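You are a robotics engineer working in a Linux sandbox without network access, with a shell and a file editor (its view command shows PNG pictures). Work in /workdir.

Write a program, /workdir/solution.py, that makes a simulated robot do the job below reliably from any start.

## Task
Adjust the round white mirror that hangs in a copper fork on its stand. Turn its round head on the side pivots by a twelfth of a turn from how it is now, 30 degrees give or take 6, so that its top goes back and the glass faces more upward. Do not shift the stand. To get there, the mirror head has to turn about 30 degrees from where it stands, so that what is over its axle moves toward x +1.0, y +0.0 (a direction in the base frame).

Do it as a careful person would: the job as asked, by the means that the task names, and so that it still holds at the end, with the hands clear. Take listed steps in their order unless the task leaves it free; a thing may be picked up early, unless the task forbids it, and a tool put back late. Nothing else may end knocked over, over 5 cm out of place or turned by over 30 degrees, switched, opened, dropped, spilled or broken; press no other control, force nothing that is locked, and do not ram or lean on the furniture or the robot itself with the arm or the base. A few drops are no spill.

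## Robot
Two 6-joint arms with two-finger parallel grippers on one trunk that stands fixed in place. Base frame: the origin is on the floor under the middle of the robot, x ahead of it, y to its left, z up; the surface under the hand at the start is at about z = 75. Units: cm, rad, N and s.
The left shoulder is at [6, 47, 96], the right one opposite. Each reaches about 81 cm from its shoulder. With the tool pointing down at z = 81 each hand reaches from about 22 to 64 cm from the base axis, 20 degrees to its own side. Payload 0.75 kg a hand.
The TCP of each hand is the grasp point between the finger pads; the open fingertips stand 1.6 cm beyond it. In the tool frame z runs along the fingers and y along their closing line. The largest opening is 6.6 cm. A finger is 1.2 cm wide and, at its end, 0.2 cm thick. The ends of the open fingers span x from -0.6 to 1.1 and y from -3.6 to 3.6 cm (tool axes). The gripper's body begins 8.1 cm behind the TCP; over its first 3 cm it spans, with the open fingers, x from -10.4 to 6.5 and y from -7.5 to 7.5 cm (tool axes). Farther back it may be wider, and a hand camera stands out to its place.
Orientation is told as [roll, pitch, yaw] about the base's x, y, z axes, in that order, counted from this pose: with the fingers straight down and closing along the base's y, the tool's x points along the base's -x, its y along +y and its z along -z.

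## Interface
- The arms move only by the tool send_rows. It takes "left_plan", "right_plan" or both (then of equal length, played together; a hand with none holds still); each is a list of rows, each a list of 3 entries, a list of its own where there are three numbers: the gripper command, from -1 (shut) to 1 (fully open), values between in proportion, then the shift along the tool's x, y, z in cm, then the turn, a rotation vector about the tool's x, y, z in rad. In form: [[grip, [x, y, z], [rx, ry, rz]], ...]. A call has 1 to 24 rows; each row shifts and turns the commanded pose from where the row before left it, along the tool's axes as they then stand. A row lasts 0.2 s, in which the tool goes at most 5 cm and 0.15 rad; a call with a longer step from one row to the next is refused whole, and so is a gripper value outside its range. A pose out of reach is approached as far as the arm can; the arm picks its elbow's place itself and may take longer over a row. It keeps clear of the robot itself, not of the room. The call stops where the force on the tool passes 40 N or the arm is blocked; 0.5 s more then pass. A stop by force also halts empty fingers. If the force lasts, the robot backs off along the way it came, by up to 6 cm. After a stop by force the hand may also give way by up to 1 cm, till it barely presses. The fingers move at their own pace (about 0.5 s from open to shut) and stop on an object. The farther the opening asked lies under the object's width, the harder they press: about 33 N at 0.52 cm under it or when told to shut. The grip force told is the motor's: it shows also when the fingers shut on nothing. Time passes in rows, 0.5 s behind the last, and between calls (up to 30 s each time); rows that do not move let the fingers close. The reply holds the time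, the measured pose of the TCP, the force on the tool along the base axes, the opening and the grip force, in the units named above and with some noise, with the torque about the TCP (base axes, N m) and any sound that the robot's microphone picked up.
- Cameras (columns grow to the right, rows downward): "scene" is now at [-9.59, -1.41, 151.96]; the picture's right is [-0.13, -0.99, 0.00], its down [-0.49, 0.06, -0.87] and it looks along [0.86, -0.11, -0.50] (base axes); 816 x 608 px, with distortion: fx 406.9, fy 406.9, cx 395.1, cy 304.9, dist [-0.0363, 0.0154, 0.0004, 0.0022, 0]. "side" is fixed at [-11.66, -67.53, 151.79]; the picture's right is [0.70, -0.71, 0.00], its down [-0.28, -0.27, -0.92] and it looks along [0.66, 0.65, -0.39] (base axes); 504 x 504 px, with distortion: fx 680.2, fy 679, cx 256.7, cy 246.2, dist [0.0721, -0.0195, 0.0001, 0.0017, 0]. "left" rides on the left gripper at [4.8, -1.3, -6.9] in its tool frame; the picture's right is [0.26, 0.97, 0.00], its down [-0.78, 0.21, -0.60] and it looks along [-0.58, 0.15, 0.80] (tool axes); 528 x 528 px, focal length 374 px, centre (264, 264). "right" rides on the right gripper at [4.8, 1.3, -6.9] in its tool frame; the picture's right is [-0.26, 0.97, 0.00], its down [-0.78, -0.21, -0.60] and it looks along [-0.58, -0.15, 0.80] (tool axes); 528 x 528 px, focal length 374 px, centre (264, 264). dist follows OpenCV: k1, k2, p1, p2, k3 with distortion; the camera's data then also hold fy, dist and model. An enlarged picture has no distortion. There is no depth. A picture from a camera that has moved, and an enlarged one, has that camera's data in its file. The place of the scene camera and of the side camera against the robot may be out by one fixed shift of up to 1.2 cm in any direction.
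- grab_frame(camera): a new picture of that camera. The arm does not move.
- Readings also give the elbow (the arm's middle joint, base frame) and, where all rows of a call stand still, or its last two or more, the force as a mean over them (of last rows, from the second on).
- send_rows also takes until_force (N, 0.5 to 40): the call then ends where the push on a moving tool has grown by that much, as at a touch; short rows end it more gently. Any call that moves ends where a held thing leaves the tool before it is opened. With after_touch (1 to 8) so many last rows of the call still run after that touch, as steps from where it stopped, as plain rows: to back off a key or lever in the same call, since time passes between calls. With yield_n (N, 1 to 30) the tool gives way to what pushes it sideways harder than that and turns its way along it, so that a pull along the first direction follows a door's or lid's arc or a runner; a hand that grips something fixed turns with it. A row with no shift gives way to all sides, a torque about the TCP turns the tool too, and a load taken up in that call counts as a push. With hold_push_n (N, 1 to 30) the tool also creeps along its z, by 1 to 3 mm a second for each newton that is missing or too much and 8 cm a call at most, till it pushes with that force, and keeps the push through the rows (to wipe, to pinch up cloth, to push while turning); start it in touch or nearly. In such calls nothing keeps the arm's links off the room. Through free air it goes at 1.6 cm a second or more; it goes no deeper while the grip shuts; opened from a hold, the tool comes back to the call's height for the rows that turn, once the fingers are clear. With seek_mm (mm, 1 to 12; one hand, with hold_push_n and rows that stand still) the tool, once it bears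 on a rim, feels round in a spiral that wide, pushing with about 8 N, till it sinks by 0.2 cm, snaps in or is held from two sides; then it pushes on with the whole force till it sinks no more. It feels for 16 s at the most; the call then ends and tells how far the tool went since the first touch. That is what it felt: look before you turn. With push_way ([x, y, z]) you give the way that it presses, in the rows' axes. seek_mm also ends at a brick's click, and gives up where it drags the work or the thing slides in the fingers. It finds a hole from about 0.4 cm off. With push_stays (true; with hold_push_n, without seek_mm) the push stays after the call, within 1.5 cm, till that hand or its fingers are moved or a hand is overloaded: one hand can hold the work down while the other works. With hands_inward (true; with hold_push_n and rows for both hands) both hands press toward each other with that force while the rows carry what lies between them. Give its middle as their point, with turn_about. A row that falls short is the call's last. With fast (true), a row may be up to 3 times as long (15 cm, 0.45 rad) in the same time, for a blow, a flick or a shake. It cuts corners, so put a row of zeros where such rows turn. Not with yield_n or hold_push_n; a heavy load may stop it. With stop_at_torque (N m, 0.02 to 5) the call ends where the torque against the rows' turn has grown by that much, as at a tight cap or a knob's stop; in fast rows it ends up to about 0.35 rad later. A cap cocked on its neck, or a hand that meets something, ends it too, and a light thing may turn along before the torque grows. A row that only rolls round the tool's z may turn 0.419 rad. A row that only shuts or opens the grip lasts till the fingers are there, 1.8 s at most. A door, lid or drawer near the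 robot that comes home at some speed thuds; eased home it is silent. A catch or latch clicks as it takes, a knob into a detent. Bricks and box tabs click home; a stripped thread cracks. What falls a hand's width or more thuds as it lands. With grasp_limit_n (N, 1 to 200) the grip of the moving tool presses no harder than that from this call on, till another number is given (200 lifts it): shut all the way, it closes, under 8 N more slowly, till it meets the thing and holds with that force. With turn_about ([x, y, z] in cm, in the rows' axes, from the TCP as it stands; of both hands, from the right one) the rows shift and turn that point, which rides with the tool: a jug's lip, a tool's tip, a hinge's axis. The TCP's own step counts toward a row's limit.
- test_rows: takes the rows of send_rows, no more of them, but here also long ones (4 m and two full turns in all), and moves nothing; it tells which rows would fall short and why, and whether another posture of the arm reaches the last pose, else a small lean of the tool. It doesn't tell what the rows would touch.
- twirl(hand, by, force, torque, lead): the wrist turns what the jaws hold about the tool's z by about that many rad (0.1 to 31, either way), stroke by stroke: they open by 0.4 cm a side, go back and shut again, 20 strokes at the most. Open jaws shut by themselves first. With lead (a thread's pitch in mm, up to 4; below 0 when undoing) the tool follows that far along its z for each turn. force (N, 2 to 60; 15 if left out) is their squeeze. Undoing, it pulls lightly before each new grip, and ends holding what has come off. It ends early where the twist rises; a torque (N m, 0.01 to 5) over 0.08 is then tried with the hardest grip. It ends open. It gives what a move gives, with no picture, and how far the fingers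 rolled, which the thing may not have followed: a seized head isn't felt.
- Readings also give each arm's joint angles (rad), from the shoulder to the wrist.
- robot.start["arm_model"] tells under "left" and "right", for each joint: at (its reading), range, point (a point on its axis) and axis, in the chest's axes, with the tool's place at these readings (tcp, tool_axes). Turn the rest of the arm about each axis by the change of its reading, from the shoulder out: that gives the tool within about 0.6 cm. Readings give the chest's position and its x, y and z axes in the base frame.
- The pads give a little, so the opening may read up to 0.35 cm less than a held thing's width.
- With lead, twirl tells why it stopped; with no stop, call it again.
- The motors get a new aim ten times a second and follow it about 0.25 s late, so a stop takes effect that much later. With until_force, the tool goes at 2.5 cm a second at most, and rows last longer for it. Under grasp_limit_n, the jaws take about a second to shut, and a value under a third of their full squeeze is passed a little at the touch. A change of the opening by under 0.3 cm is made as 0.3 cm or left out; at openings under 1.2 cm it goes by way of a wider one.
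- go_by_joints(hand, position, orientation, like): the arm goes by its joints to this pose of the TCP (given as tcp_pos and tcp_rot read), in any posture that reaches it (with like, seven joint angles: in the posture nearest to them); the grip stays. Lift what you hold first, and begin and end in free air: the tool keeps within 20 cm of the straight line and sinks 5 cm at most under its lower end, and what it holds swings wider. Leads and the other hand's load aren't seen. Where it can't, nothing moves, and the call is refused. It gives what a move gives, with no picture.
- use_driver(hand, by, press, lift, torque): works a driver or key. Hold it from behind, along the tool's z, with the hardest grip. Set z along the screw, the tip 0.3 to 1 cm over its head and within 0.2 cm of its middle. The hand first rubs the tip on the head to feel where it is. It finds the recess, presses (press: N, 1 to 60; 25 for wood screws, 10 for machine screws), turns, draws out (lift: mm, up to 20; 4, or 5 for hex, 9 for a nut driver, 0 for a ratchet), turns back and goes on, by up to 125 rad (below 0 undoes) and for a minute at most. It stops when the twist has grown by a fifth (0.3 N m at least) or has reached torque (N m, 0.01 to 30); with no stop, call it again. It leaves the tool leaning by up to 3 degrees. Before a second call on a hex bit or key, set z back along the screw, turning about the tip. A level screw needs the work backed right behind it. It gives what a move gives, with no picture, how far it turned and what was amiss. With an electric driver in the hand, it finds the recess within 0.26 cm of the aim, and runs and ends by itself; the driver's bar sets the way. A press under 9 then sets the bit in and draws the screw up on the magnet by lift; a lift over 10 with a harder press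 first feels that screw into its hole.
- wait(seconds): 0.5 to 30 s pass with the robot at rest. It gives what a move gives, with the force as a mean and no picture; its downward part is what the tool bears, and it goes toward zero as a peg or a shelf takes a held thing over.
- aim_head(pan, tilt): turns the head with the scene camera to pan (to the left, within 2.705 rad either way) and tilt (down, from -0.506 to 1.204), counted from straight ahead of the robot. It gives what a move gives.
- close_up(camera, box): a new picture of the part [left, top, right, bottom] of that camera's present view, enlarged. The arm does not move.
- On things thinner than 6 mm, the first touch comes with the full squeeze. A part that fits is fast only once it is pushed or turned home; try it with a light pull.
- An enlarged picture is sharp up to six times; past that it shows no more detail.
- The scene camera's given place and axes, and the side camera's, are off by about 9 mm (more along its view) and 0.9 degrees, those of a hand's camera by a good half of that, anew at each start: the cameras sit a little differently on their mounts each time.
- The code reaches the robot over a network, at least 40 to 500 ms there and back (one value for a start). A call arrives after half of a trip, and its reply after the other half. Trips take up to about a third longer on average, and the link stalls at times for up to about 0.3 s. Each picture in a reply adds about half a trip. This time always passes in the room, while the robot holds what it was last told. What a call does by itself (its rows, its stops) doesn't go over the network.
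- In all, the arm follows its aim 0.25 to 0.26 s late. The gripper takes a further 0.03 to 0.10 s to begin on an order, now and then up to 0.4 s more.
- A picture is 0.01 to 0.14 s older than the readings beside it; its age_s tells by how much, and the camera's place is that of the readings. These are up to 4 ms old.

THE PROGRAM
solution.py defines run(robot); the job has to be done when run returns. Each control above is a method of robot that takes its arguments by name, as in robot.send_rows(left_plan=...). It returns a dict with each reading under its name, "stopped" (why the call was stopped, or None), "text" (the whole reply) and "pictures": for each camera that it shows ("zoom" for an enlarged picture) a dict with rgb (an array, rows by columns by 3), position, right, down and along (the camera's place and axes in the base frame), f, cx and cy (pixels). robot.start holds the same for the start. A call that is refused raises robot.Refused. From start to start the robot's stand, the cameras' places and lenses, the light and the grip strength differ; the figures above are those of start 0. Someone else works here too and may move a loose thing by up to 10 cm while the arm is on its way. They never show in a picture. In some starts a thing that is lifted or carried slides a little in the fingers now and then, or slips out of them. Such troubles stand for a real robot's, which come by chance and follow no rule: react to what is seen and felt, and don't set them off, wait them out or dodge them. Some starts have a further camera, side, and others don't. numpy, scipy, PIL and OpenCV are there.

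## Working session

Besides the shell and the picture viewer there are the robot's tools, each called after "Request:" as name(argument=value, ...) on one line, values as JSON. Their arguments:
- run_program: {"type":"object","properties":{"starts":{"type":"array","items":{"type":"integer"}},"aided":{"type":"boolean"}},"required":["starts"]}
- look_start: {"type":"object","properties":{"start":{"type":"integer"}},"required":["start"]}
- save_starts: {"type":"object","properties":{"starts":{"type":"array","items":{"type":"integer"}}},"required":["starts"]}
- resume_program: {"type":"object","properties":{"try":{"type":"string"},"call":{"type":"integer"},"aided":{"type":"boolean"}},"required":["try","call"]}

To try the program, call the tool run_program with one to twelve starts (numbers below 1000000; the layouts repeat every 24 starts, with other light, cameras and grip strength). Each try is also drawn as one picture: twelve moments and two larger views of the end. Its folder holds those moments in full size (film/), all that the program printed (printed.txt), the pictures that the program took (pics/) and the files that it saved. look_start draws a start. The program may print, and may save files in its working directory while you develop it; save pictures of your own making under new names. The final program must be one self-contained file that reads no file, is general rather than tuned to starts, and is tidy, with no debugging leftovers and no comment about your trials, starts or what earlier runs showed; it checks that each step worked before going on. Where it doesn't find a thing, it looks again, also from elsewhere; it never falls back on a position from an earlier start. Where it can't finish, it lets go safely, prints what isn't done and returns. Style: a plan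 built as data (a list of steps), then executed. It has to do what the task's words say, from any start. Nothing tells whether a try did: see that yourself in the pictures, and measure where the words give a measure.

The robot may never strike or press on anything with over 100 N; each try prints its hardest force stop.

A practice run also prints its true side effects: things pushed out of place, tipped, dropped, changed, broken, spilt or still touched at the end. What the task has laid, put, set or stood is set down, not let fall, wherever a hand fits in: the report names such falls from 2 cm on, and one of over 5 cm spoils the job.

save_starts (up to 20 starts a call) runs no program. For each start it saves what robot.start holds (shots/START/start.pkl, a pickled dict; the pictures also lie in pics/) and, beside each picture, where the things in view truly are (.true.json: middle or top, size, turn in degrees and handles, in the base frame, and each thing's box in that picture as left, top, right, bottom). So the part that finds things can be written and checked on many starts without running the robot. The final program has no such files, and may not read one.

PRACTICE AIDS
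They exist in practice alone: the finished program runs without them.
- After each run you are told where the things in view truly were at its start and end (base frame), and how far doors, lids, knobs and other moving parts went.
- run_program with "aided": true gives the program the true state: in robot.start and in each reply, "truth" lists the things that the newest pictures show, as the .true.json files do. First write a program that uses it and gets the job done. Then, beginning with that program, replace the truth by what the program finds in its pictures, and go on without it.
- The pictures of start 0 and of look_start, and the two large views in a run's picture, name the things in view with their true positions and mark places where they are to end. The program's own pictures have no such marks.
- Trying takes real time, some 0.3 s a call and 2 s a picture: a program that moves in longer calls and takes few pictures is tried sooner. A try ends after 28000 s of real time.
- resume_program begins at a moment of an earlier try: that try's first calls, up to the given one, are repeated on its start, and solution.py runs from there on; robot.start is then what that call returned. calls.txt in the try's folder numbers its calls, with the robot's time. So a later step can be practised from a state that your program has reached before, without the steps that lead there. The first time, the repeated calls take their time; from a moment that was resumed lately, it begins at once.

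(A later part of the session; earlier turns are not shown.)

```bash
cd /workdir && cat motion.py && cat dev.py && ls runs
```

```text
# ---------------------------------------------------------------- the hands

TABLE_HEIGHT = 75.0
POINTING_DOWN = np.diag([-1.0, 1, -1])
FINGERTIP = np.array([-0.3, 0, 1.6])                 # the corner of the shut fingers that touches, tool frame
OPEN_CORNERS = np.array([[0.89, -3.35, 1.52], [0.89, 3.35, 1.52]])   # the corners nearest the hand's camera
JOINT_STIFFNESS = np.array([200, 210, np.inf, 210, 40, 60, 40]) * 100.0   # N cm / rad


def tool_axes(heading, dip, roll):
    """The tool's axes for fingers that point along heading, dip below level, and are rolled (degrees)."""
    pointing = Rotation.from_euler("yz", [dip - 90, heading], degrees=True).as_matrix()
    return pointing @ POINTING_DOWN @ turn(np.radians(roll) * Z)


class Hand:
    """One arm, moved by its fingertip, with the mirror's pose as this hand's own camera sees it."""

    def __init__(self, robot, side):
        self.robot, self.side, self.reading = robot, side, robot.start
        self.aim = self.pose()
        self.grip = 1.0
        self.tip_offset = FINGERTIP
        self.mirror = None
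        (position, axes), picture = self.aim, robot.start["pictures"][side]
        self.camera = {**picture, "position": (picture["position"] - position) @ axes,
                       **{name: picture[name] @ axes for name in ("right", "down", "along")}}   # in the tool frame

    def pose(self):
        axes = Rotation.from_euler("xyz", self.reading[self.side + "_tcp_rot"]).as_matrix() @ POINTING_DOWN
        return np.array(self.reading[self.side + "_tcp_pos"]), axes

    def tip(self):
        position, axes = self.pose()
        return position + axes @ self.tip_offset

    def aimed_tip(self):
        return self.aim[0] + self.aim[1] @ self.tip_offset

    def force(self):
        return np.array(self.reading[self.side + "_force"])

    def move(self, tip, axes=None, row_length=3.0):
        """Take the fingertip straight to a place while the tool turns evenly."""
        start, start_axes = self.aimed_tip(), self.aim[1]
        twist = np.zeros(3) if axes is None else rotvec(axes @ start_axes.T)
        count = int(max(np.linalg.norm(tip - start) / row_length, np.linalg.norm(twist) / 0.12)) + 1
        rows = []
        for share in np.arange(1, count + 1) / count:
            (position, old), new = self.aim, turn(share * twist) @ start_axes
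            self.aim = start + share * (tip - start) - new @ self.tip_offset, new
            rows.append([self.grip, (old.T @ (self.aim[0] - position)).tolist(), rotvec(old.T @ new).tolist()])
        for first in range(0, count, 24):
            self.reading = self.robot.send_rows(**{self.side + "_plan": rows[first:first + 24]})
            if self.reading["stopped"]:
                self.aim = self.pose()
                raise Trouble(f"the {self.side} arm was stopped: {self.reading['stopped']}")

    def shift(self, by, row_length=1.0):
        self.move(self.aimed_tip() + by, row_length=row_length)

    def set_grip(self, grip):
        self.grip = grip
        self.shift(np.zeros(3))

    def give(self, force):
        """How far the aim has to lead the fingertip (shift, turn) for the soft joints to exert a force."""
        model = self.robot.start["arm_model"][self.side]
        angles = np.array(self.reading[self.side + "_joint angles"]) - model["at"]
        axes, origin, joints = np.eye(3), np.zeros(3), []
        for axis, point, angle in zip(np.array(model["axis"]), np.array(model["point"]), angles):
            joints.append((axes @ axis, origin + axes @ point))
            origin = origin + axes @ (point - turn(angle * axis) @ point)
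            axes = axes @ turn(angle * axis)
        tip = origin + axes @ (model["tcp"] + self.tip_offset @ np.array(model["tool_axes"]))
        jacobian = np.array([np.r_[np.cross(axis, tip - point), axis] for axis, point in joints])
        lead = (jacobian[:, :3] @ force / JOINT_STIFFNESS) @ jacobian
        return lead[:3], lead[3:]

    def bear(self, tip, axes, force, row_length=0.3):
        """Bear on something with a force, where the aim (tip, axes) would just touch it."""
        shift, twist = self.give(force)
        self.move(tip + shift, turn(twist) @ axes, row_length)

    def go_to_view(self, axes, subject, distance):
        """Place the hand's camera so that it looks at a point from a distance."""
        self.move(subject + axes @ (self.tip_offset - self.camera["position"] - distance * self.camera["along"]), axes)

    def picture(self):
        return self.robot.grab_frame(camera=self.side)["pictures"][self.side]

    def find_fingertips(self, picture):
        """Measure where the open fingers are against the camera, which never sits quite the same."""
        rows, columns = np.nonzero(robot_parts(np.maximum(brightness(picture), brightness(self.camera)) < 0.5))
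        seen = []
        for inward in (1, -1):
            half = inward * (columns - picture["cx"]) < 0
            if not half.any():
                raise Trouble(f"the {self.side} fingers do not show in their camera")
            corner = np.argmax(0.7 * inward * columns[half] - rows[half])
            seen.append(columns[half][corner] + 1j * rows[half][corner])
        solved = least_squares(lambda offset: (project(self.camera, OPEN_CORNERS + offset) - seen).view(float), np.zeros(3))
        if np.abs(solved.fun).max() > 5 or np.linalg.norm(solved.x) > 2.5:
            raise Trouble(f"the {self.side} fingertips are not where they should show")
        self.tip_offset = FINGERTIP + solved.x

    def look(self, shift, twist, tilt, picture=None):
        """Correct this hand's idea of the mirror; returns the fit."""
        found = fit(picture or self.picture(), self.mirror, shift, twist, tilt)
        if found.agreement < 0.4 or found.score < 15:
            raise Trouble(f"the {self.side} camera does not see the mirror where it was")
        self.mirror = found.mirror
        return found


# ---------------------------------------------------------------- the job

WANTED_TURN = np.radians(30)
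HOLD_AXES, HOLD_SPOT = tool_axes(-20, 46, 135), np.array([-5.8, 2.5, FOOT_PROFILE[0][1]])
PUSH_AXES, PUSH_SPOT = tool_axes(50, 40, 90), np.array([-FACE, 0, 7.6])
HOLD_FORCE = 31.0


class Job:
    def __init__(self, robot):
        self.robot = robot
        self.left, self.right = Hand(robot, "left"), Hand(robot, "right")
        self.mirror = None
        self.start_angle = None

    def close_up(self, shift, twist, tilt):
        height, width = self.view["rgb"].shape[:2]
        middle = self.mirror.point(MIDDLE)
        centre = project(self.view, middle)
        half = 17 * self.view["f"] / np.linalg.norm(middle - self.view["position"]) * (width / height + 1j)
        box = np.clip(np.array([centre - half, centre + half]).view(float), 0, [width, height] * 2)
        picture = self.robot.close_up(camera="scene", box=[int(edge) for edge in box])["pictures"]["zoom"]
        found = fit(picture, self.mirror, shift, twist, tilt)
        if found.agreement < 0.4 or found.score < 80:
            raise Trouble("the head camera does not see the mirror where it was")
        self.mirror = found.mirror

    def aim_head(self, pan, tilt):
        self.robot.aim_head(pan=float(pan), tilt=float(tilt))
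        self.view = self.robot.grab_frame(camera="scene")["pictures"]["scene"]

    def find_mirror(self):
        self.view = self.robot.start["pictures"]["scene"]
        self.mirror = sweep(self.view, TABLE_HEIGHT + PIVOT_HEIGHT)
        x, y, z = self.mirror.point(MIDDLE) - self.view["position"]
        self.aim_head(np.arctan2(y, x), np.arctan2(-z, np.hypot(x, y)))
        self.close_up(4, 0.08, 0.4)
        self.start_angle = self.mirror.angle

    def survey(self, hand, tool, subject, distance):
        hand.mirror = self.mirror
        hand.go_to_view(hand.mirror.axes @ tool, hand.mirror.point(subject), distance)
        picture = hand.picture()
        hand.find_fingertips(picture)
        hand.look(9, 0.06, 0.03, picture)

    def reach_foot(self):
        hand = self.left
        self.survey(hand, HOLD_AXES, [-2, 0, -15], 38)
        for back, up, grip, row_length in ((7, 2.5, 1.0, 2.5), (1, 2, -1.0, 1.0)):
            hand.grip = grip
            hand.move(hand.mirror.point(HOLD_SPOT - back * HOLD_AXES[:, 2] + up * Z), hand.mirror.axes @ HOLD_AXES, row_length)
            hand.look(2, 0.02, 0.01)

    def hold_foot(self):
        hand = self.left
        hand.shift(hand.mirror.point(HOLD_SPOT + 0.7 * Z) - hand.tip(), 0.5)
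        hand.shift(hand.mirror.point(HOLD_SPOT - 0.4 * Z) - hand.tip(), 0.3)
        self.hold = hand.aimed_tip(), hand.aim[1]
        push = 0
        for _ in range(8):
            missing = HOLD_FORCE - hand.force()[2]
            if missing < 1.5:
                break
            push += min(0.8 * missing, 7)
            hand.bear(*self.hold, -push * Z)
        hand.look(1.5, 0.02, 0.01)
        self.close_up(1.5, 0.02, 0.03)

    def reach_rim(self):
        hand = self.right
        self.survey(hand, PUSH_AXES, [0, 0, -4], 34)
        for gap, grip, row_length in ((5, 1.0, 2.0),):
            hand.grip = grip
            spot = turn(hand.mirror.angle * Y) @ (PUSH_SPOT - gap * X) + 2 * Z
            hand.move(hand.mirror.point(spot), hand.mirror.axes @ PUSH_AXES, row_length)
            hand.look(2, 0.02, 0.02)
        hand.grip = -1.0
        for gap in (2, 0.7):
            hand.shift(hand.mirror.point(turn(hand.mirror.angle * Y) @ (PUSH_SPOT - gap * X)) - hand.tip(), 0.7)

    def push_head(self):
        hand, goal = self.right, self.start_angle + WANTED_TURN
        trail, axes = hand.aimed_tip() - hand.tip(), hand.aim[1]
        upright = self.mirror
        radius = np.linalg.norm(PUSH_SPOT)
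        for _ in range(24):
            left_to_go = goal - self.mirror.angle
            if left_to_go < np.radians(1):
                break
            x, _, z = hand.mirror.local(hand.tip())
            tilt = turn((np.arctan2(x, z) - np.arctan2(PUSH_SPOT[0], PUSH_SPOT[2])) * Y)
            onward, inward = hand.mirror.axes @ tilt @ X, hand.mirror.axes @ tilt @ -Z
            way = onward + 0.3 * inward
            lead = (hand.aimed_tip() - trail - hand.tip()) @ onward + min(0.6, radius * left_to_go)
            force = lead / (hand.give(way)[0] @ onward)
            hand.bear(hand.mirror.point(tilt @ PUSH_SPOT) + trail, axes, force * way, 0.2)
            self.close_up(1, 0.02, 0.08)
            self.note(force, upright)
            if upright.local(self.mirror.origin)[0] > 1.0:
                break
        hand.move(hand.tip() + trail, axes, 0.5)

    def note(self, force, upright):
        pass

    def clear_rim(self):
        hand = self.right
        hand.shift(hand.mirror.axes @ [-2, -1, 5])
        hand.shift(hand.mirror.axes @ [-8, -14, 6], 3)
        self.close_up(1.5, 0.02, 0.1)

    def release_foot(self):
        hand = self.left
        hand.move(*self.hold, 0.5)
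        for _ in range(5):
            height = hand.mirror.local(hand.tip())[2] - HOLD_SPOT[2]
            if height > 0.8:
                break
            hand.shift((1.5 - height) * Z, 0.5)
        hand.shift(hand.mirror.axes @ (-4 * HOLD_AXES[:, 2] + 1.5 * Z))
        hand.shift(hand.mirror.axes @ (-12 * HOLD_AXES[:, 2] + 3 * Z), 3)
        self.close_up(1.5, 0.02, 0.1)


PLAN = [Job.find_mirror, Job.reach_foot, Job.hold_foot, Job.reach_rim, Job.push_head, Job.clear_rim, Job.release_foot]


def run(robot):
    job = Job(robot)
    for step in PLAN:
        step(job)


# ======== development wrapper
import pickle, sys
np.set_printoptions(precision=2, suppress=True, linewidth=220)
_OUT=[]; _T={}; _D=[]
def _log(*a): _OUT.append(' '.join(str(x) for x in a))
def _tru():
    o=''
    if 'mirror head' in _T: o+=f"TRUE {_T['mirror head']['now']} {_T['mirror head']['centre']}"
    if 'lighted mirror' in _T: o+=f" yaw {_T['lighted mirror']['yaw']+90} tilt {_T['lighted mirror']['tilt']}"
    return o
class _Robot:
    def __init__(s,r): s.r=r; s.start=r.start; s.Refused=r.Refused
    def __getattr__(s,n):
        f=getattr(s.r,n)
        def g(**k):
            r=f(**k); _T.update({t['name']:t for t in r.get('truth',[])}); _T['last']=r; return r
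        return g
_move=Hand.move
def _m(s,*a,**k):
    try: _move(s,*a,**k)
    finally:
        o='left' if s.side=='right' else 'right'
        _log(s.side[0],sys._getframe(1).f_code.co_name[:6],s.reading['time'],'tip',s.mirror.local(s.tip()) if s.mirror else s.tip(),'lead',s.aimed_tip()-s.tip(),np.degrees(rotvec(s.aim[1]@s.pose()[1].T)).round(0),'F',s.force().round(0),*(['Fl',np.round(s.reading[o+'_force'])] if o=='left' else []),_tru(),s.reading['stopped'] or '')
Hand.move=_m
_look=Hand.look
def _l(s,*a,**k):
    f=_look(s,*a,**k); _log('  LOOK',s.side,f'{f.score:.0f} {f.agreement:.2f} ang {np.degrees(f.mirror.angle):.1f} tip',s.mirror.local(s.tip()),'rot',np.degrees(rotvec(s.mirror.axes)).round(1),'off',s.tip_offset-FINGERTIP); return f
Hand.look=_l
_cu=Job.close_up
def _c(s,*a,**k):
    r=_cu(s,*a,**k); _log(f'  ZOOM ang {np.degrees(s.mirror.angle):.1f}',s.mirror.origin,'rot',np.degrees(rotvec(s.mirror.axes)).round(1),'|',_tru()); return r
Job.close_up=_c
Job.note=lambda s,force,up:_log(f'  force {force:.1f} moved',up.local(s.mirror.origin))
_run=run
def run(robot):
    import traceback
    try: _run(_Robot(robot))
    except Exception: _log(traceback.format_exc()); print(traceback.format_exc()[-300:])
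    open('log.txt','w').write('\n'.join(_OUT)+'\n')
003_start0
004_start0
005_start0
006_start0
007_start0
007_start1
007_start2
008_start0
008_start1
008_start2
009_start1
009_start2
009_start3
009_start4
009_start5
009_start6
009_start7
009_start8
010_start1
011_start1
```

```bash
cd /workdir && cat vision.py motion.py dev.py > solution.py && cat runs/011_start1/log.txt | cut -c1-230
```

```text
  ZOOM ang -0.7 [47.08 -9.14 95.13] rot [0.3 0.2 0.1] | TRUE 0.0 [46.2, -10.0, 96.0]
l go_to_ 8.4 tip [-5.46 17.73  6.75] lead [ 0.27 -0.46  0.17] [-1. -0. -0.] F [-9. 10. -3.] TRUE 0.0 [46.2, -10.0, 96.0] yaw 0.0 tilt 0 
  LOOK left 164 0.58 ang 0.1 tip [-5.48 17.16  7.12] rot [-2.6  6.1  4.3] off [-0.22 -0.01  0.21]
l reach_ 12.0 tip [-10.16   4.6  -12.23] lead [-0.15 -0.44  0.31] [-1.  0.  0.] F [-6. 17.  2.] TRUE 0.0 [46.2, -10.0, 96.0] yaw 0.0 tilt 0 
  LOOK left 65 0.68 ang 0.1 tip [-11.86   2.22 -11.54] rot [-1.6  5.7  4.8] off [-0.22 -0.01  0.21]
l reach_ 14.8 tip [ -6.47   3.1  -16.93] lead [ 0.07 -0.36  0.17] [-1.  0. -0.] F [-8. 14.  5.] TRUE 0.0 [46.2, -10.0, 96.0] yaw 0.0 tilt 0 
  LOOK left 31 0.59 ang 0.1 tip [ -7.26   3.35 -17.61] rot [-1.7  5.3  4.8] off [-0.22 -0.01  0.21]
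l shift 17.1 tip [ -5.69   2.59 -19.05] lead [-0.01 -0.45  0.44] [-1.  0. -0.] F [-9. 16.  6.] TRUE 0.0 [46.2, -10.0, 96.0] yaw 0.0 tilt 0 
l shift 18.4 tip [ -5.53   2.37 -19.36] lead [-0.33 -0.36 -0.06] [-1.  1. -0.] F [-8. 18. 10.] TRUE 0.0 [46.3, -10.1, 96.0] yaw 0.0 tilt 0 
l bear 20.5 tip [ -5.48   2.25 -19.39] lead [-0.89  0.57 -1.88] [1. 2. 1.] F [ 1. -2. 13.] TRUE 0.0 [46.3, -10.1, 96.0] yaw 0.0 tilt 0 
l bear 22.6 tip [ -5.49   2.24 -19.4 ] lead [-1.36  1.39 -3.73] [3. 3. 1.] F [-4. 11. 21.] TRUE 0.0 [46.3, -10.1, 96.0] yaw 0.0 tilt 0 
l bear 24.7 tip [ -5.48   2.24 -19.41] lead [-1.87  2.19 -5.57] [4. 4. 1.] F [-5.  8. 31.] TRUE 0.0 [46.3, -10.1, 96.0] yaw 0.0 tilt 0 
  LOOK left 25 0.55 ang 0.1 tip [ -5.62   2.46 -19.58] rot [-1.9  5.2  4.8] off [-0.22 -0.01  0.21]
  ZOOM ang -0.9 [47.2  -9.26 95.12] rot [0.3 0.2 0.4] | TRUE 0.0 [46.3, -10.1, 96.0] yaw 0.0 tilt 0
r go_to_ 29.3 tip [-18.97   0.1   10.99] lead [ 0.12  0.28 -0.03] [ 1. -0.  0.] F [-2. -4.  3.] Fl [-4.  5. 30.] TRUE 0.0 [46.3, -10.1, 96.0] yaw 0.0 tilt 0 
  LOOK right 241 0.68 ang -1.3 tip [-17.49   0.37  10.2 ] rot [2.3 0.4 0.8] off [-0.65 -0.27  0.18]
r reach_ 32.3 tip [-6.49 -0.2   9.07] lead [0.32 0.18 0.4 ] [ 1.  0. -0.] F [-8. -7. -2.] Fl [-4.  6. 31.] TRUE 0.0 [46.3, -10.1, 96.0] yaw 0.0 tilt 0 
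  LOOK right 185 0.66 ang -0.8 tip [-7.04  0.35  8.56] rot [ 2.6 -1.  -1. ] off [-0.65 -0.27  0.18]
r shift 34.8 tip [-3.02  0.02  7.61] lead [0.22 0.17 0.34] [ 1. -0. -0.] F [-13.  -9.  -5.] Fl [-2.  4. 30.] TRUE 0.0 [46.3, -10.1, 96.0] yaw 0.0 tilt 0 
r shift 35.9 tip [-1.89  0.04  7.55] lead [0.3  0.13 0.36] [ 1. -0. -0.] F [-14.  -9.  -5.] Fl [-2.  4. 30.] TRUE 0.0 [46.3, -10.1, 96.0] yaw 0.0 tilt 0 
r bear 37.5 tip [-1.38 -0.29  7.29] lead [0.41 0.09 0.57] [ 1. -1. -0.] F [-12.  -9.  -2.] Fl [-3.  3. 31.] TRUE 0.0 [46.3, -10.1, 96.0] yaw 0.0 tilt 0 
  ZOOM ang -0.8 [47.22 -9.25 95.13] rot [0.3 0.3 0.4] | TRUE 0.0 [46.3, -10.1, 96.0] yaw 0.0 tilt 0
  force 4.8 moved [0.02 0.01 0.01]
r bear 39.5 tip [-0.8  -0.29  7.32] lead [ 0.4  -0.01  0.55] [ 1. -0. -0.] F [-13.  -7.  -3.] Fl [-3.  3. 30.] TRUE 0.0 [46.3, -10.1, 96.0] yaw 0.0 tilt 0 
  ZOOM ang -0.8 [47.22 -9.25 95.12] rot [0.3 0.3 0.4] | TRUE 0.0 [46.3, -10.1, 96.0] yaw 0.0 tilt 0
  force 6.3 moved [0.02 0.01 0.  ]
r bear 41.5 tip [-0.78 -0.06  7.22] lead [ 0.93 -0.28  0.59] [ 1. -1. -1.] F [-21. -12.  -6.] Fl [-3.  1. 30.] TRUE 0.0 [46.3, -10.1, 96.0] yaw 0.0 tilt 0 
  ZOOM ang -0.7 [47.2  -9.26 95.13] rot [0.3 0.3 0.4] | TRUE 0.1 [46.3, -10.1, 96.0] yaw 0.0 tilt 0
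  force 6.4 moved [0.   0.01 0.01]
r bear 43.7 tip [-0.71  0.1   7.18] lead [ 1.4  -0.79  0.5 ] [ 1. -1. -2.] F [-22.  -7.  -3.] Fl [ 2. -3. 30.] TRUE 0.5 [46.3, -10.1, 96.0] yaw 0.0 tilt 0 
  ZOOM ang -0.3 [47.22 -9.25 95.12] rot [0.2 0.3 0.3] | TRUE 0.5 [46.3, -10.1, 96.0] yaw 0.0 tilt 0
  force 11.1 moved [ 0.02  0.01 -0.  ]
r bear 45.8 tip [-0.35 -0.01  6.9 ] lead [ 1.58 -0.99  0.63] [ 1. -1. -2.] F [-24.  -9.  -3.] Fl [ 1. -2. 29.] TRUE 3.4 [46.3, -10.1, 96.0] yaw 0.0 tilt 0 
  ZOOM ang 2.7 [47.23 -9.25 95.12] rot [0.3 0.3 0.4] | TRUE 3.5 [46.3, -10.1, 96.0] yaw 0.0 tilt 0
  force 15.4 moved [0.03 0.01 0.  ]
r bear 47.8 tip [ 0.2  -0.05  6.83] lead [ 1.51 -1.11  0.43] [ 1. -1. -2.] F [-24.  -9.  -4.] Fl [ 1. -2. 30.] TRUE 8.0 [46.3, -10.1, 96.0] yaw 0.0 tilt 0 
  ZOOM ang 7.5 [47.23 -9.25 95.1 ] rot [0.3 0.2 0.4] | TRUE 8.0 [46.3, -10.1, 96.0] yaw 0.0 tilt 0
  force 17.3 moved [ 0.04  0.01 -0.02]
r bear 49.7 tip [ 0.62 -0.09  6.56] lead [ 1.53 -1.09  0.31] [ 0. -1. -2.] F [-26.  -8.  -3.] Fl [ 1. -3. 28.] TRUE 12.0 [46.3, -10.1, 96.0] yaw 0.0 tilt 0 
  ZOOM ang 12.1 [47.25 -9.25 95.07] rot [0.2 0.2 0.4] | TRUE 12.0 [46.3, -10.1, 96.0] yaw 0.0 tilt 0
  force 17.2 moved [ 0.05  0.01 -0.05]
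r bear 51.7 tip [1.1  0.01 6.46] lead [ 1.43 -1.23  0.05] [ 0. -1. -2.] F [-25.  -8.  -3.] Fl [ 2. -2. 31.] TRUE 16.1 [46.3, -10.1, 96.0] yaw 0.0 tilt 0 
  ZOOM ang 15.8 [47.27 -9.26 95.07] rot [0.3 0.2 0.5] | TRUE 16.1 [46.3, -10.1, 96.0] yaw 0.0 tilt 0
  force 17.3 moved [ 0.07  0.01 -0.05]
r bear 53.6 tip [1.44 0.06 6.12] lead [ 1.46 -1.24  0.02] [ 0. -0. -2.] F [-26.  -8.  -1.] Fl [ 2. -1. 28.] TRUE 19.7 [46.3, -10.1, 96.0] yaw 0.0 tilt 0 
  ZOOM ang 19.4 [47.24 -9.25 95.06] rot [0.2 0.1 0.4] | TRUE 19.8 [46.3, -10.1, 96.0] yaw 0.0 tilt 0
  force 16.5 moved [ 0.04  0.01 -0.06]
r bear 55.5 tip [1.65 0.08 5.93] lead [ 1.57 -1.25 -0.13] [ 0. -0. -2.] F [-25.  -8.   1.] Fl [ 2. -2. 30.] TRUE 22.2 [46.3, -10.1, 96.0] yaw 0.0 tilt 0 
  ZOOM ang 22.4 [47.23 -9.25 95.08] rot [0.2 0.  0.5] | TRUE 22.5 [46.3, -10.1, 96.0] yaw 0.0 tilt 0
  force 16.3 moved [ 0.03  0.01 -0.04]
r bear 57.5 tip [2.16 0.07 5.75] lead [ 1.34 -1.3  -0.33] [-0. -0. -2.] F [-23.  -6.   3.] Fl [ 1. -3. 30.] TRUE 27.2 [46.3, -10.1, 96.0] yaw 0.0 tilt 0 
  ZOOM ang 26.8 [47.2  -9.25 95.11] rot [0.2 0.  0.5] | TRUE 27.2 [46.3, -10.1, 96.0] yaw 0.0 tilt 0
  force 17.3 moved [-0.    0.02 -0.01]
r bear 59.5 tip [2.46 0.07 5.65] lead [ 1.23 -0.96 -0.16] [-0. -0. -1.] F [-24.  -8.   1.] Fl [ 1. -3. 30.] TRUE 29.9 [46.3, -10.1, 96.0] yaw 0.0 tilt 0 
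  ZOOM ang 29.4 [47.21 -9.25 95.09] rot [0.2 0.  0.5] | TRUE 30.0 [46.3, -10.1, 96.0] yaw 0.0 tilt 0
  force 12.9 moved [ 0.01  0.01 -0.03]
r push_h 61.6 tip [2.68 0.39 5.7 ] lead [ 0.08 -0.19  0.3 ] [ 1. -0. -0.] F [2. 1. 9.] Fl [ 2. -3. 28.] TRUE 30.8 [46.4, -10.0, 96.0] yaw 1.0 tilt 0 
r shift 63.5 tip [ 1.13 -0.74  8.71] lead [-0.41 -0.15  2.28] [ 2. -1.  0.] F [ 4.  3. -7.] Fl [ 1. -2. 29.] TRUE 30.8 [46.4, -10.1, 96.0] yaw 1.0 tilt 0 
r shift 65.4 tip [ -6.9  -14.6   16.32] lead [-0.35 -0.2   0.67] [ 1. -0.  0.] F [11.  7.  6.] Fl [ 2. -3. 30.] TRUE 30.8 [46.4, -10.1, 96.0] yaw 1.0 tilt 0 
  ZOOM ang 30.4 [47.31 -9.21 95.08] rot [ 0.2 -0.   1. ] | TRUE 30.8 [46.4, -10.1, 96.0] yaw 1.0 tilt 0
l releas 69.4 tip [ -5.56   2.43 -19.54] lead [-0.46 -0.2  -0.05] [-1.  1.  0.] F [-5. 11.  6.] TRUE 30.8 [46.4, -10.1, 96.0] yaw 1.0 tilt 0 
l shift 70.9 tip [ -5.76   2.61 -19.54] lead [-0.25 -0.37  1.5 ] [-1.  0.  0.] F [  8. -16.  -5.] TRUE 30.8 [46.4, -10.1, 96.0] yaw 1.0 tilt 0 
l shift 72.4 tip [ -6.     3.01 -19.37] lead [ 0.02 -0.75  2.86] [-3. -1. -0.] F [  7. -14. -10.] TRUE 30.8 [46.4, -10.1, 96.0] yaw 1.0 tilt 0 
l shift 73.7 tip [ -6.13   3.07 -18.09] lead [ 0.03 -0.85  2.96] [-3. -1. -0.] F [ 4. -6. -9.] TRUE 30.8 [46.4, -10.1, 96.0] yaw 1.0 tilt 0 
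l shift 75.6 tip [ -8.41   3.59 -13.42] lead [-0.36 -0.45  2.68] [-2. -0. -0.] F [  9. -18.  -8.] TRUE 30.8 [46.4, -10.1, 96.0] yaw 1.0 tilt 0 
l shift 77.3 tip [-16.3    5.89  -1.17] lead [-0.4   0.08  2.05] [-2.  0. -0.] F [  6. -18.  -2.] TRUE 30.8 [46.4, -10.1, 96.0] yaw 1.0 tilt 0 
  ZOOM ang 30.3 [47.29 -9.21 95.09] rot [0.2 0.2 1.1] | TRUE 30.8 [46.4, -10.1, 96.0] yaw 1.0 tilt 0
```

Request:
run_program(starts=[0,2,3,4,5,6,7,8], aided=true)

```text
start 0: the program ran to its end; ended at 85 s after 60 calls; force stops 0; side effects: none; picture: runs/012_start0/film.png
truly, at the start (base frame, cm): mirror head middle [51.2, -5.0, 96.0], turned to 0.0 degrees (shut 0.0, open 50.0); lid middle [55.0, 68.5, 87.7], turned -78.0 degrees
truly, at the end (base frame, cm): mirror head middle [51.4, -5.1, 96.0], turned to 31.1 degrees (shut 0.0, open 50.0); mirror light button middle [46.2, -5.2, 76.8], slid to -0.0 (shut 0.0, open 0.2); lighted mirror middle [50.2, -5.1, 85.8], turned -89.0 degrees; lighted mirror cord middle [56.0, 5.5, 76.2]; powder compact middle [55.0, 22.0, 75.6], turned -98.0 degrees; lighted mirror plug middle [65.0, 10.0, 77.1], turned -90.0 degrees; powder compact lid middle [60.6, 21.2, 79.9], turned to 110.0 degrees (shut 0.0, open 125.0); swatch tile middle [52.0, 36.0, 75.3], turned -86.0 degrees
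truly, parts that move: mirror head turns from 0 (shut) to 50 (open) degrees: 0 at the start, 0 to 31.1 on the way, 31.1 at the end; powder compact lid turns from 0 (shut) to 125 (open) degrees: 110 at the start, 110 to 110 on the way, 110 at the end; mirror light button slides from 0 (shut) to 2 (open) mm: -0 at the start, -0 to -0 on the way, -0 at the end; locking flap turns from 0 (shut) to 100 (open) degrees: -0 at the start, -0 to -0 on the way, -0 at the end

start 2: the program ran to its end; ended at 14 s after 7 calls; force stops 0; side effects: none; picture: runs/012_start2/film.png
truly, at the start (base frame, cm): mirror head middle [46.2, -5.0, 96.0], turned to 0.0 degrees (shut 0.0, open 50.0); lid middle [50.0, 68.5, 87.7], turned -78.0 degrees; lid middle [55.5, 46.5, 79.8], turned -70.0 degrees; rinsing dish middle [47.5, 58.0, 77.3], turned -90.0 degrees
truly, at the end (base frame, cm): mirror head middle [46.2, -5.0, 96.0], turned to 0.0 degrees (shut 0.0, open 50.0); mirror light button middle [41.0, -5.0, 76.8], slid to -0.0 (shut 0.0, open 0.2); lighted mirror middle [45.0, -5.0, 85.8], turned -90.0 degrees; lighted mirror cord middle [51.0, 5.5, 76.2]; powder compact middle [50.0, 22.0, 75.6], turned -98.0 degrees; lighted mirror plug middle [60.0, 10.0, 77.1], turned -90.0 degrees; powder compact lid middle [55.6, 21.2, 79.9], turned to 110.0 degrees (shut 0.0, open 125.0); swatch tile middle [47.0, 36.0, 75.3], turned -86.0 degrees; lipstick cap middle [60.0, 36.0, 80.1], turned -89.0 degrees; lipstick middle [60.0, 36.0, 78.3], turned -89.0 degrees
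truly, parts that move: mirror head turns from 0 (shut) to 50 (open) degrees: 0 at the start, 0 to 0 on the way, 0 at the end; powder compact lid turns from 0 (shut) to 125 (open) degrees: 110 at the start, 110 to 110 on the way, 110 at the end; mirror light button slides from 0 (shut) to 2 (open) mm: -0 at the start, -0 to -0 on the way, -0 at the end
.local(s.tip()),'rot',np.degrees(rotvec(s.mirror.axes)).round(1),'off',s.tip_offset-FINGERTIP); return f
  File "solution.py", line 377, in look
    raise Trouble(f"the {self.side} camera does not see the mirror where it was")
<run_path>.Trouble: the left camera does not see the mirror where it was

start 3: the program ran to its end; ended at 80 s after 57 calls; force stops 0; side effects: none; picture: runs/012_start3/film.png
truly, at the start (base frame, cm): mirror head middle [51.2, -5.0, 96.0], turned to 0.0 degrees (shut 0.0, open 50.0); lid middle [55.0, 68.5, 87.7], turned -78.0 degrees
truly, at the end (base frame, cm): mirror head middle [51.4, -5.0, 96.0], turned to 32.5 degrees (shut 0.0, open 50.0); mirror light button middle [46.2, -5.1, 76.8], slid to -0.0 (shut 0.0, open 0.2); lighted mirror middle [50.2, -5.1, 85.8], turned -89.0 degrees; lighted mirror cord middle [56.0, 5.6, 76.2]; powder compact middle [55.0, 22.0, 75.6], turned -98.0 degrees; lighted mirror plug middle [65.0, 10.0, 77.1], turned -90.0 degrees; powder compact lid middle [60.6, 21.2, 79.9], turned to 110.0 degrees (shut 0.0, open 125.0)
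truly, parts that move: mirror head turns from 0 (shut) to 50 (open) degrees: 0 at the start, 0 to 32.5 on the way, 32.5 at the end; powder compact lid turns from 0 (shut) to 125 (open) degrees: 110 at the start, 110 to 110 on the way, 110 at the end; mirror light button slides from 0 (shut) to 2 (open) mm: -0 at the start, -0 to -0 on the way, -0 at the end; locking flap turns from 0 (shut) to 100 (open) degrees: -0 at the start, -0 to -0 on the way, -0 at the end

start 4: the program ran to its end; ended at 72 s after 56 calls; force stops 0; side effects: none; picture: runs/012_start4/film.png
truly, at the start (base frame, cm): mirror head middle [46.2, -10.0, 96.0], turned to 0.0 degrees (shut 0.0, open 50.0); lid middle [50.0, 63.5, 87.7], turned -78.0 degrees; rinsing dish middle [47.5, 53.0, 77.3], turned -90.0 degrees; micellar water bottle middle [50.0, 63.5, 81.6], turned -78.0 degrees; lid middle [55.5, 41.5, 79.8], turned -70.0 degrees
truly, at the end (base frame, cm): mirror head middle [46.4, -10.0, 96.0], turned to 30.8 degrees (shut 0.0, open 50.0); mirror light button middle [41.2, -10.1, 76.8], slid to -0.0 (shut 0.0, open 0.2); lighted mirror middle [45.2, -10.1, 85.8], turned -89.0 degrees; lighted mirror cord middle [51.0, 0.5, 76.2]; powder compact middle [50.0, 17.0, 75.6], turned -98.0 degrees; powder compact lid middle [55.6, 16.2, 79.9], turned to 110.0 degrees (shut 0.0, open 125.0); lighted mirror plug middle [60.0, 5.0, 77.1], turned -90.0 degrees; swatch tile middle [47.0, 31.0, 75.3], turned -86.0 degrees
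truly, parts that move: mirror head turns from 0 (shut) to 50 (open) degrees: 0 at the start, 0 to 30.8 on the way, 30.8 at the end; powder compact lid turns from 0 (shut) to 125 (open) degrees: 110 at the start, 110 to 110 on the way, 110 at the end; mirror light button slides from 0 (shut) to 2 (open) mm: -0 at the start, -0 to -0 on the way, -0 at the end; locking flap turns from 0 (shut) to 100 (open) degrees: -0 at the start, -0 to -0 on the way, -0 at the end

start 5: the program ran to its end; ended at 64 s after 53 calls; force stops 0; side effects: none; picture: runs/012_start5/film.png
truly, at the start (base frame, cm): mirror head middle [46.2, -5.0, 96.0], turned to 0.0 degrees (shut 0.0, open 50.0); lid middle [50.0, 68.5, 87.7], turned -78.0 degrees; lid middle [55.5, 46.5, 79.8], turned -70.0 degrees; rinsing dish middle [47.5, 58.0, 77.3], turned -90.0 degrees
truly, at the end (base frame, cm): mirror head middle [46.4, -5.2, 96.0], turned to 32.0 degrees (shut 0.0, open 50.0); mirror light button middle [41.2, -5.2, 76.8], slid to -0.0 (shut 0.0, open 0.2); lighted mirror middle [45.2, -5.2, 85.8], turned -89.0 degrees; lighted mirror cord middle [51.0, 5.4, 76.2]; powder compact middle [50.0, 22.0, 75.6], turned -98.0 degrees; lighted mirror plug middle [60.0, 10.0, 77.1], turned -90.0 degrees; powder compact lid middle [55.6, 21.2, 79.9], turned to 110.0 degrees (shut 0.0, open 125.0); swatch tile middle [47.0, 36.0, 75.3], turned -86.0 degrees
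truly, parts that move: mirror head turns from 0 (shut) to 50 (open) degrees: 0 at the start, 0 to 32 on the way, 32 at the end; powder compact lid turns from 0 (shut) to 125 (open) degrees: 110 at the start, 110 to 110 on the way, 110 at the end; mirror light button slides from 0 (shut) to 2 (open) mm: -0 at the start, -0 to -0 on the way, -0 at the end; locking flap turns from 0 (shut) to 100 (open) degrees: -0 at the start, -0 to -0 on the way, -0 at the end

start 6: the program ran to its end; ended at 83 s after 57 calls; force stops 0; side effects: none; picture: runs/012_start6/film.png
truly, at the start (base frame, cm): mirror head middle [51.2, -5.0, 96.0], turned to 0.0 degrees (shut 0.0, open 50.0); lid middle [55.0, 68.5, 87.7], turned -78.0 degrees
truly, at the end (base frame, cm): mirror head middle [51.6, -5.1, 96.0], turned to 30.5 degrees (shut 0.0, open 50.0); mirror light button middle [46.4, -5.3, 76.8], slid to -0.0 (shut 0.0, open 0.2); lighted mirror middle [50.4, -5.2, 85.8], turned -88.0 degrees; lighted mirror cord middle [56.0, 5.5, 76.2]; powder compact middle [55.0, 22.0, 75.6], turned -98.0 degrees; powder compact lid middle [60.6, 21.2, 79.9], turned to 110.0 degrees (shut 0.0, open 125.0); lighted mirror plug middle [65.0, 10.0, 77.1], turned -90.0 degrees
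truly, parts that move: mirror head turns from 0 (shut) to 50 (open) degrees: 0 at the start, 0 to 30.5 on the way, 30.5 at the end; powder compact lid turns from 0 (shut) to 125 (open) degrees: 110 at the start, 110 to 110 on the way, 110 at the end; mirror light button slides from 0 (shut) to 2 (open) mm: -0 at the start, -0 to -0 on the way, -0 at the end; locking flap turns from 0 (shut) to 100 (open) degrees: -0 at the start, -0 to -0 on the way, -0 at the end

start 7: the program ran to its end; ended at 69 s after 57 calls; force stops 0; side effects: none; picture: runs/012_start7/film.png
truly, at the start (base frame, cm): mirror head middle [46.2, -10.0, 96.0], turned to 0.0 degrees (shut 0.0, open 50.0); lid middle [50.0, 63.5, 87.7], turned -78.0 degrees; rinsing dish middle [47.5, 53.0, 77.3], turned -90.0 degrees; micellar water bottle middle [50.0, 63.5, 81.6], turned -78.0 degrees; lid middle [55.5, 41.5, 79.8], turned -70.0 degrees
truly, at the end (base frame, cm): mirror head middle [46.5, -9.9, 96.0], turned to 30.0 degrees (shut 0.0, open 50.0); mirror light button middle [41.3, -10.0, 76.8], slid to -0.0 (shut 0.0, open 0.2); lighted mirror middle [45.3, -10.0, 85.8], turned -89.0 degrees; lighted mirror cord middle [51.0, 0.6, 76.2]; powder compact middle [50.0, 17.0, 75.6], turned -98.0 degrees; lighted mirror plug middle [60.0, 5.0, 77.1], turned -90.0 degrees; powder compact lid middle [55.6, 16.2, 79.9], turned to 110.0 degrees (shut 0.0, open 125.0); swatch tile middle [47.0, 31.0, 75.3], turned -86.0 degrees
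truly, parts that move: mirror head turns from 0 (shut) to 50 (open) degrees: 0 at the start, 0 to 30 on the way, 30 at the end; powder compact lid turns from 0 (shut) to 125 (open) degrees: 110 at the start, 110 to 110 on the way, 110 at the end; mirror light button slides from 0 (shut) to 2 (open) mm: -0 at the start, -0 to -0 on the way, -0 at the end; locking flap turns from 0 (shut) to 100 (open) degrees: -0 at the start, -0 to -0 on the way, -0 at the end

start 8: the program ran to its end; ended at 80 s after 51 calls; force stops 0; side effects: none; picture: runs/012_start8/film.png
truly, at the start (base frame, cm): mirror head middle [46.2, -5.0, 96.0], turned to 0.0 degrees (shut 0.0, open 50.0); lid middle [50.0, 68.5, 87.7], turned -78.0 degrees; lid middle [55.5, 46.5, 79.8], turned -70.0 degrees; rinsing dish middle [47.5, 58.0, 77.3], turned -90.0 degrees
truly, at the end (base frame, cm): mirror head middle [46.9, -4.9, 96.0], turned to 1.4 degrees (shut 0.0, open 50.0); mirror light button middle [41.7, -5.0, 76.8], slid to -0.0 (shut 0.0, open 0.2); lighted mirror middle [45.7, -5.0, 85.8], turned -89.0 degrees; lighted mirror cord middle [51.2, 5.5, 76.2]; powder compact middle [50.0, 22.0, 75.6], turned -98.0 degrees; lighted mirror plug middle [60.0, 10.0, 77.1], turned -90.0 degrees; powder compact lid middle [55.6, 21.2, 79.9], turned to 110.0 degrees (shut 0.0, open 125.0); swatch tile middle [47.0, 36.0, 75.3], turned -86.0 degrees
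truly, parts that move: mirror head turns from 0 (shut) to 50 (open) degrees: 0 at the start, 0 to 1.4 on the way, 1.4 at the end; powder compact lid turns from 0 (shut) to 125 (open) degrees: 110 at the start, 110 to 110 on the way, 110 at the end; mirror light button slides from 0 (shut) to 2 (open) mm: -0 at the start, -0 to -0 on the way, -0 at the end; locking flap turns from 0 (shut) to 100 (open) degrees: -0 at the start, -0 to -0 on the way, -0 at the end
```

```bash
cd /workdir && cut -c1-210 runs/012_start2/log.txt | head -12; echo; cut -c1-210 runs/012_start8/log.txt; ls runs/012_start2/pics
```

```text
  ZOOM ang -0.7 [47.37 -5.77 95.85] rot [-0.5  0.4 -0.8] | TRUE 0.0 [46.2, -5.0, 96.0]
l go_to_ 9.4 tip [-5.63 17.59  6.46] lead [ 0.27 -0.37  0.39] [-1.  0. -0.] F [-9. 12. -4.] TRUE 0.0 [46.2, -5.0, 96.0] yaw 0.0 tilt 0 
  LOOK left 127 0.56 ang -0.9 tip [-3.7  19.04  5.5 ] rot [ 3.6 -5.3 -4.9] off [-0.04  0.09 -0.36]
l reach_ 13.3 tip [-10.34   4.8  -12.53] lead [-0.14 -0.67  0.53] [-1.  0. -0.] F [-5. 15.  5.] TRUE 0.0 [46.2, -5.0, 96.0] yaw 0.0 tilt 0 
Traceback (most recent call last):
  File "solution.py", line 552, in run
    try: _run(_Robot(robot))
         ~~~~^^^^^^^^^^^^^^^
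  File "solution.py", line 513, in run
    step(job)
    ~~~~^^^^^
  File "solution.py", line 434, in reach_foot

  ZOOM ang -0.4 [47.8 -4.7 96.4] rot [ 0.6  0.2 -0.9] | TRUE 0.0 [46.2, -5.0, 96.0]
l go_to_ 9.5 tip [-5.64 17.64  6.56] lead [ 0.28 -0.39  0.24] [-1.  0. -0.] F [-10.   9.  -3.] TRUE 0.0 [46.2, -5.0, 96.0] yaw 0.0 tilt 0 
  LOOK left 129 0.56 ang -0.7 tip [-4.12 18.76  7.17] rot [ 2.8 -2.6 -1.9] off [0.03 0.73 0.04]
l reach_ 13.3 tip [-10.18   4.74 -12.12] lead [-0.21 -0.58  0.13] [-1. -0. -0.] F [-5. 13.  5.] TRUE 0.0 [46.2, -5.0, 96.0] yaw 0.0 tilt 0 
  LOOK left 75 0.63 ang -0.7 tip [ -9.18   6.51 -13.73] rot [ 1.5 -3.1 -2.3] off [0.03 0.73 0.04]
l reach_ 16.1 tip [ -6.43   3.23 -17.01] lead [-0.06 -0.49  0.22] [-1.  0. -0.] F [-8. 14.  6.] TRUE 0.0 [46.2, -5.0, 96.0] yaw 0.0 tilt 0 
  LOOK left 34 0.64 ang -0.7 tip [ -6.2    3.01 -17.07] rot [ 1.6 -3.1 -2.3] off [0.03 0.73 0.04]
l shift 18.5 tip [ -5.93   2.51 -18.89] lead [ 0.07 -0.51  0.33] [-1. -0.  0.] F [-8. 14.  7.] TRUE 0.0 [46.2, -5.0, 96.0] yaw 0.0 tilt 0 
l shift 20.1 tip [ -5.74   2.34 -19.47] lead [ 0.04 -0.34 -0.09] [-1.  0.  0.] F [-8. 14.  9.] TRUE 0.0 [46.2, -5.0, 96.0] yaw 0.0 tilt 0 
l bear 22.4 tip [ -5.64   2.23 -19.48] lead [-0.49  0.49 -1.85] [1. 2. 1.] F [-5. 12. 16.] TRUE 0.0 [46.3, -5.1, 96.0] yaw 0.0 tilt 0 
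l bear 24.6 tip [ -5.63   2.24 -19.49] lead [-0.93  1.21 -3.63] [2. 3. 1.] F [-4.  5. 24.] TRUE 0.0 [46.3, -5.1, 96.0] yaw 0.0 tilt 0 
l bear 26.6 tip [ -5.62   2.24 -19.49] lead [-1.3   1.83 -5.13] [3. 4. 1.] F [-5. 11. 32.] TRUE 0.0 [46.3, -5.1, 96.0] yaw 0.0 tilt 0 
  LOOK left 23 0.60 ang -0.7 tip [ -5.6    2.4  -19.48] rot [ 1.5 -3.1 -2.3] off [0.03 0.73 0.04]
  ZOOM ang -0.7 [47.97 -4.82 96.38] rot [ 0.6  0.2 -0.6] | TRUE 0.0 [46.3, -5.1, 96.0] yaw 0.0 tilt 0
r go_to_ 32.0 tip [-18.52  -0.39  10.46] lead [0.   0.62 0.64] [ 1. -0.  0.] F [ -4. -12.  -4.] Fl [-4.  7. 32.] TRUE 0.0 [46.3, -5.1, 96.0] yaw 0.0 tilt 0 
  LOOK right 240 0.69 ang -1.1 tip [-17.94   1.34  11.63] rot [ 0.5  4.4 -3.1] off [ 0.05 -0.31  0.87]
r reach_ 35.3 tip [-6.48 -0.25  8.89] lead [0.39 0.22 0.56] [ 1. -0. -0.] F [-10.  -9.  -1.] Fl [-5.  7. 32.] TRUE 0.0 [46.3, -5.1, 96.0] yaw 0.0 tilt 0 
  LOOK right 187 0.66 ang -0.6 tip [-6.34 -1.14  7.76] rot [ 1.5  4.1 -2.8] off [ 0.05 -0.31  0.87]
r shift 37.9 tip [-2.96  0.08  7.68] lead [0.26 0.16 0.46] [ 1.  0. -0.] F [-12. -11.  -5.] Fl [-6.  7. 33.] TRUE 0.0 [46.3, -5.1, 96.0] yaw 0.0 tilt 0 
r shift 39.1 tip [-1.8   0.08  7.64] lead [0.27 0.07 0.39] [ 1.  0. -0.] F [-13. -10.  -4.] Fl [-5.  8. 32.] TRUE 0.0 [46.3, -5.1, 96.0] yaw 0.0 tilt 0 
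r bear 40.9 tip [-1.09 -0.4   7.62] lead [0.21 0.13 0.17] [ 0. -0. -0.] F [-5. -4.  2.] Fl [-5.  7. 32.] TRUE 0.0 [46.3, -5.1, 96.0] yaw 0.0 tilt 0 
  ZOOM ang -0.6 [47.95 -4.81 96.42] rot [ 0.6  0.2 -0.6] | TRUE 0.0 [46.3, -5.1, 96.0] yaw 0.0 tilt 0
  force 4.5 moved [-0.02  0.01  0.04]
r bear 43.4 tip [-0.94 -0.15  7.4 ] lead [ 0.66 -0.16  0.35] [ 1. -0. -0.] F [-16. -13.  -5.] Fl [-4.  6. 31.] TRUE 0.0 [46.3, -5.1, 96.0] yaw 0.0 tilt 0 
  ZOOM ang -0.6 [47.96 -4.81 96.41] rot [ 0.6  0.3 -0.7] | TRUE 0.0 [46.3, -5.1, 96.0] yaw 0.0 tilt 0
  force 4.4 moved [-0.01  0.    0.04]
r bear 45.9 tip [-0.88 -0.03  7.15] lead [ 1.16 -0.6   0.39] [ 0. -1. -1.] F [-18. -11.  -4.] Fl [-2.  5. 30.] TRUE 0.1 [46.3, -5.1, 96.0] yaw 0.0 tilt 0 
  ZOOM ang -0.5 [47.97 -4.82 96.42] rot [ 0.6  0.2 -0.6] | TRUE 0.1 [46.3, -5.1, 96.0] yaw 0.0 tilt 0
  force 7.9 moved [-0.   -0.    0.04]
r bear 48.4 tip [-0.83  0.03  6.94] lead [ 1.62 -1.03  0.36] [ 0. -1. -1.] F [-22. -11.  -3.] Fl [-2.  3. 30.] TRUE 0.2 [46.4, -5.1, 96.0] yaw 1.0 tilt 0 
  ZOOM ang -0.4 [48.02 -4.82 96.4 ] rot [ 0.6  0.2 -0.5] | TRUE 0.2 [46.4, -5.1, 96.0] yaw 1.0 tilt 0
  force 12.0 moved [0.05 0.   0.02]
r bear 50.9 tip [-0.73  0.02  6.92] lead [ 2.   -1.34  0.15] [ 0. -1. -2.] F [-22.  -7.   0.] Fl [-1.  2. 30.] TRUE 0.3 [46.4, -5.1, 96.0] yaw 1.0 tilt 0 
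  ZOOM ang -0.2 [48.08 -4.81 96.4 ] rot [ 0.6  0.3 -0.4] | TRUE 0.3 [46.4, -5.1, 96.0] yaw 1.0 tilt 0
  force 15.7 moved [0.11 0.01 0.02]
r bear 53.3 tip [-0.39 -0.18  6.43] lead [ 2.18 -1.46  0.4 ] [ 0. -1. -2.] F [-22.  -4.  -1.] Fl [ 0.  1. 30.] TRUE 0.9 [46.6, -5.0, 96.0] yaw 1.0 tilt 0 
  ZOOM ang 0.4 [48.28 -4.72 96.46] rot [ 0.4  0.5 -0.2] | TRUE 0.9 [46.7, -5.0, 96.0] yaw 1.0 tilt 0
  force 19.1 moved [0.31 0.1  0.08]
r bear 55.5 tip [-0.1  -0.26  5.93] lead [ 2.32 -1.55  0.58] [ 0. -1. -2.] F [-23.  -6.   0.] Fl [ 2.  1. 30.] TRUE 1.0 [46.9, -4.9, 96.1] yaw 1.0 tilt 1 
  ZOOM ang 0.5 [48.49 -4.65 96.49] rot [0.2 0.8 0. ] | TRUE 1.0 [46.9, -4.9, 96.1] yaw 1.0 tilt 1
  force 20.6 moved [0.52 0.17 0.12]
r bear 58.0 tip [ 0.31 -0.3   5.66] lead [ 2.24 -1.62  0.56] [ 0. -1. -2.] F [-30. -11.  -4.] Fl [ 3.  1. 30.] TRUE 1.1 [47.2, -4.8, 96.1] yaw 1.0 tilt 1 
  ZOOM ang 0.7 [48.81 -4.53 96.58] rot [-0.   1.3  0.3] | TRUE 1.1 [47.2, -4.8, 96.1] yaw 1.0 tilt 1
  force 21.5 moved [0.83 0.3  0.2 ]
r bear 60.3 tip [ 0.51 -0.3   5.33] lead [ 2.32 -1.58  0.51] [ 0. -1. -2.] F [-31. -10.  -4.] Fl [ 4. -1. 30.] TRUE 1.2 [47.4, -4.8, 96.1] yaw 2.0 tilt 2 
  ZOOM ang 0.9 [48.99 -4.46 96.6 ] rot [-0.2  1.7  0.6] | TRUE 1.2 [47.4, -4.7, 96.1] yaw 2.0 tilt 2
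  force 20.4 moved [1.02 0.37 0.22]
r push_h 63.1 tip [-0.11  0.55  4.9 ] lead [ 0.88 -0.81  0.76] [ 1. -1. -1.] F [0. 8. 5.] Fl [ 4. -3. 26.] TRUE 1.3 [46.9, -5.0, 96.0] yaw 1.0 tilt 0 
r shift 65.2 tip [-0.86 -1.37  8.3 ] lead [-0.21  0.13  2.46] [ 2. -2.  0.] F [ 1. -0. -9.] Fl [ 3. -2. 29.] TRUE 1.4 [46.9, -5.0, 96.0] yaw 1.0 tilt 0 
r shift 67.2 tip [ -8.95 -14.87  16.05] lead [-0.27 -0.34  0.7 ] [ 1. -0.  0.] F [11.  9.  4.] Fl [ 4. -1. 28.] TRUE 1.4 [46.9, -5.0, 96.0] yaw 1.0 tilt 0 
  ZOOM ang 0.7 [48.6  -4.68 96.34] rot [0.6 0.3 0.2] | TRUE 1.4 [46.9, -5.0, 96.0] yaw 1.0 tilt 0
l releas 71.3 tip [ -5.1    2.48 -19.51] lead [-0.58 -0.29 -0.07] [-0.  1.  0.] F [ 5. -8.  3.] TRUE 1.4 [46.9, -5.0, 96.0] yaw 1.0 tilt 0 
l shift 72.9 tip [ -5.31   2.69 -19.55] lead [-0.38 -0.51  1.49] [-2. -0.  0.] F [ 6. -8. -6.] TRUE 1.4 [46.9, -4.9, 96.0] yaw 1.0 tilt 0 
l shift 74.5 tip [ -5.62   3.01 -19.21] lead [-0.06 -0.84  2.72] [-3. -1.  0.] F [  7. -14. -11.] TRUE 1.4 [46.9, -4.9, 96.0] yaw 1.0 tilt 0 
l shift 75.9 tip [ -5.58   3.   -18.06] lead [-0.04 -0.8   2.79] [-3. -1.  0.] F [  6. -10. -10.] TRUE 1.4 [46.9, -4.9, 96.0] yaw 1.0 tilt 0 
l shift 77.9 tip [ -8.13   3.68 -13.37] lead [-0.08 -0.52  2.48] [-2. -0.  0.] F [  8. -16.  -9.] TRUE 1.4 [46.9, -4.9, 96.0] yaw 1.0 tilt 0 
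l shift 79.8 tip [-15.68   6.19  -1.22] lead [-0.32 -0.15  1.95] [-2. -0.  0.] F [  4. -17.  -3.] TRUE 1.4 [46.9, -4.9, 96.0] yaw 1.0 tilt 0 
  ZOOM ang 1.0 [48.52 -4.66 96.36] rot [0.6 0.1 0.1] | TRUE 1.4 [46.9, -4.9, 96.0] yaw 1.0 tilt 0
000_left.json
000_left.png
000_right.json
000_right.png
000_scene.json
000_scene.png
000_side.json
000_side.png
002_scene.json
002_scene.png
003_zoom.json
003_zoom.png
006_left.json
006_left.png
008_left.json
008_left.png
```

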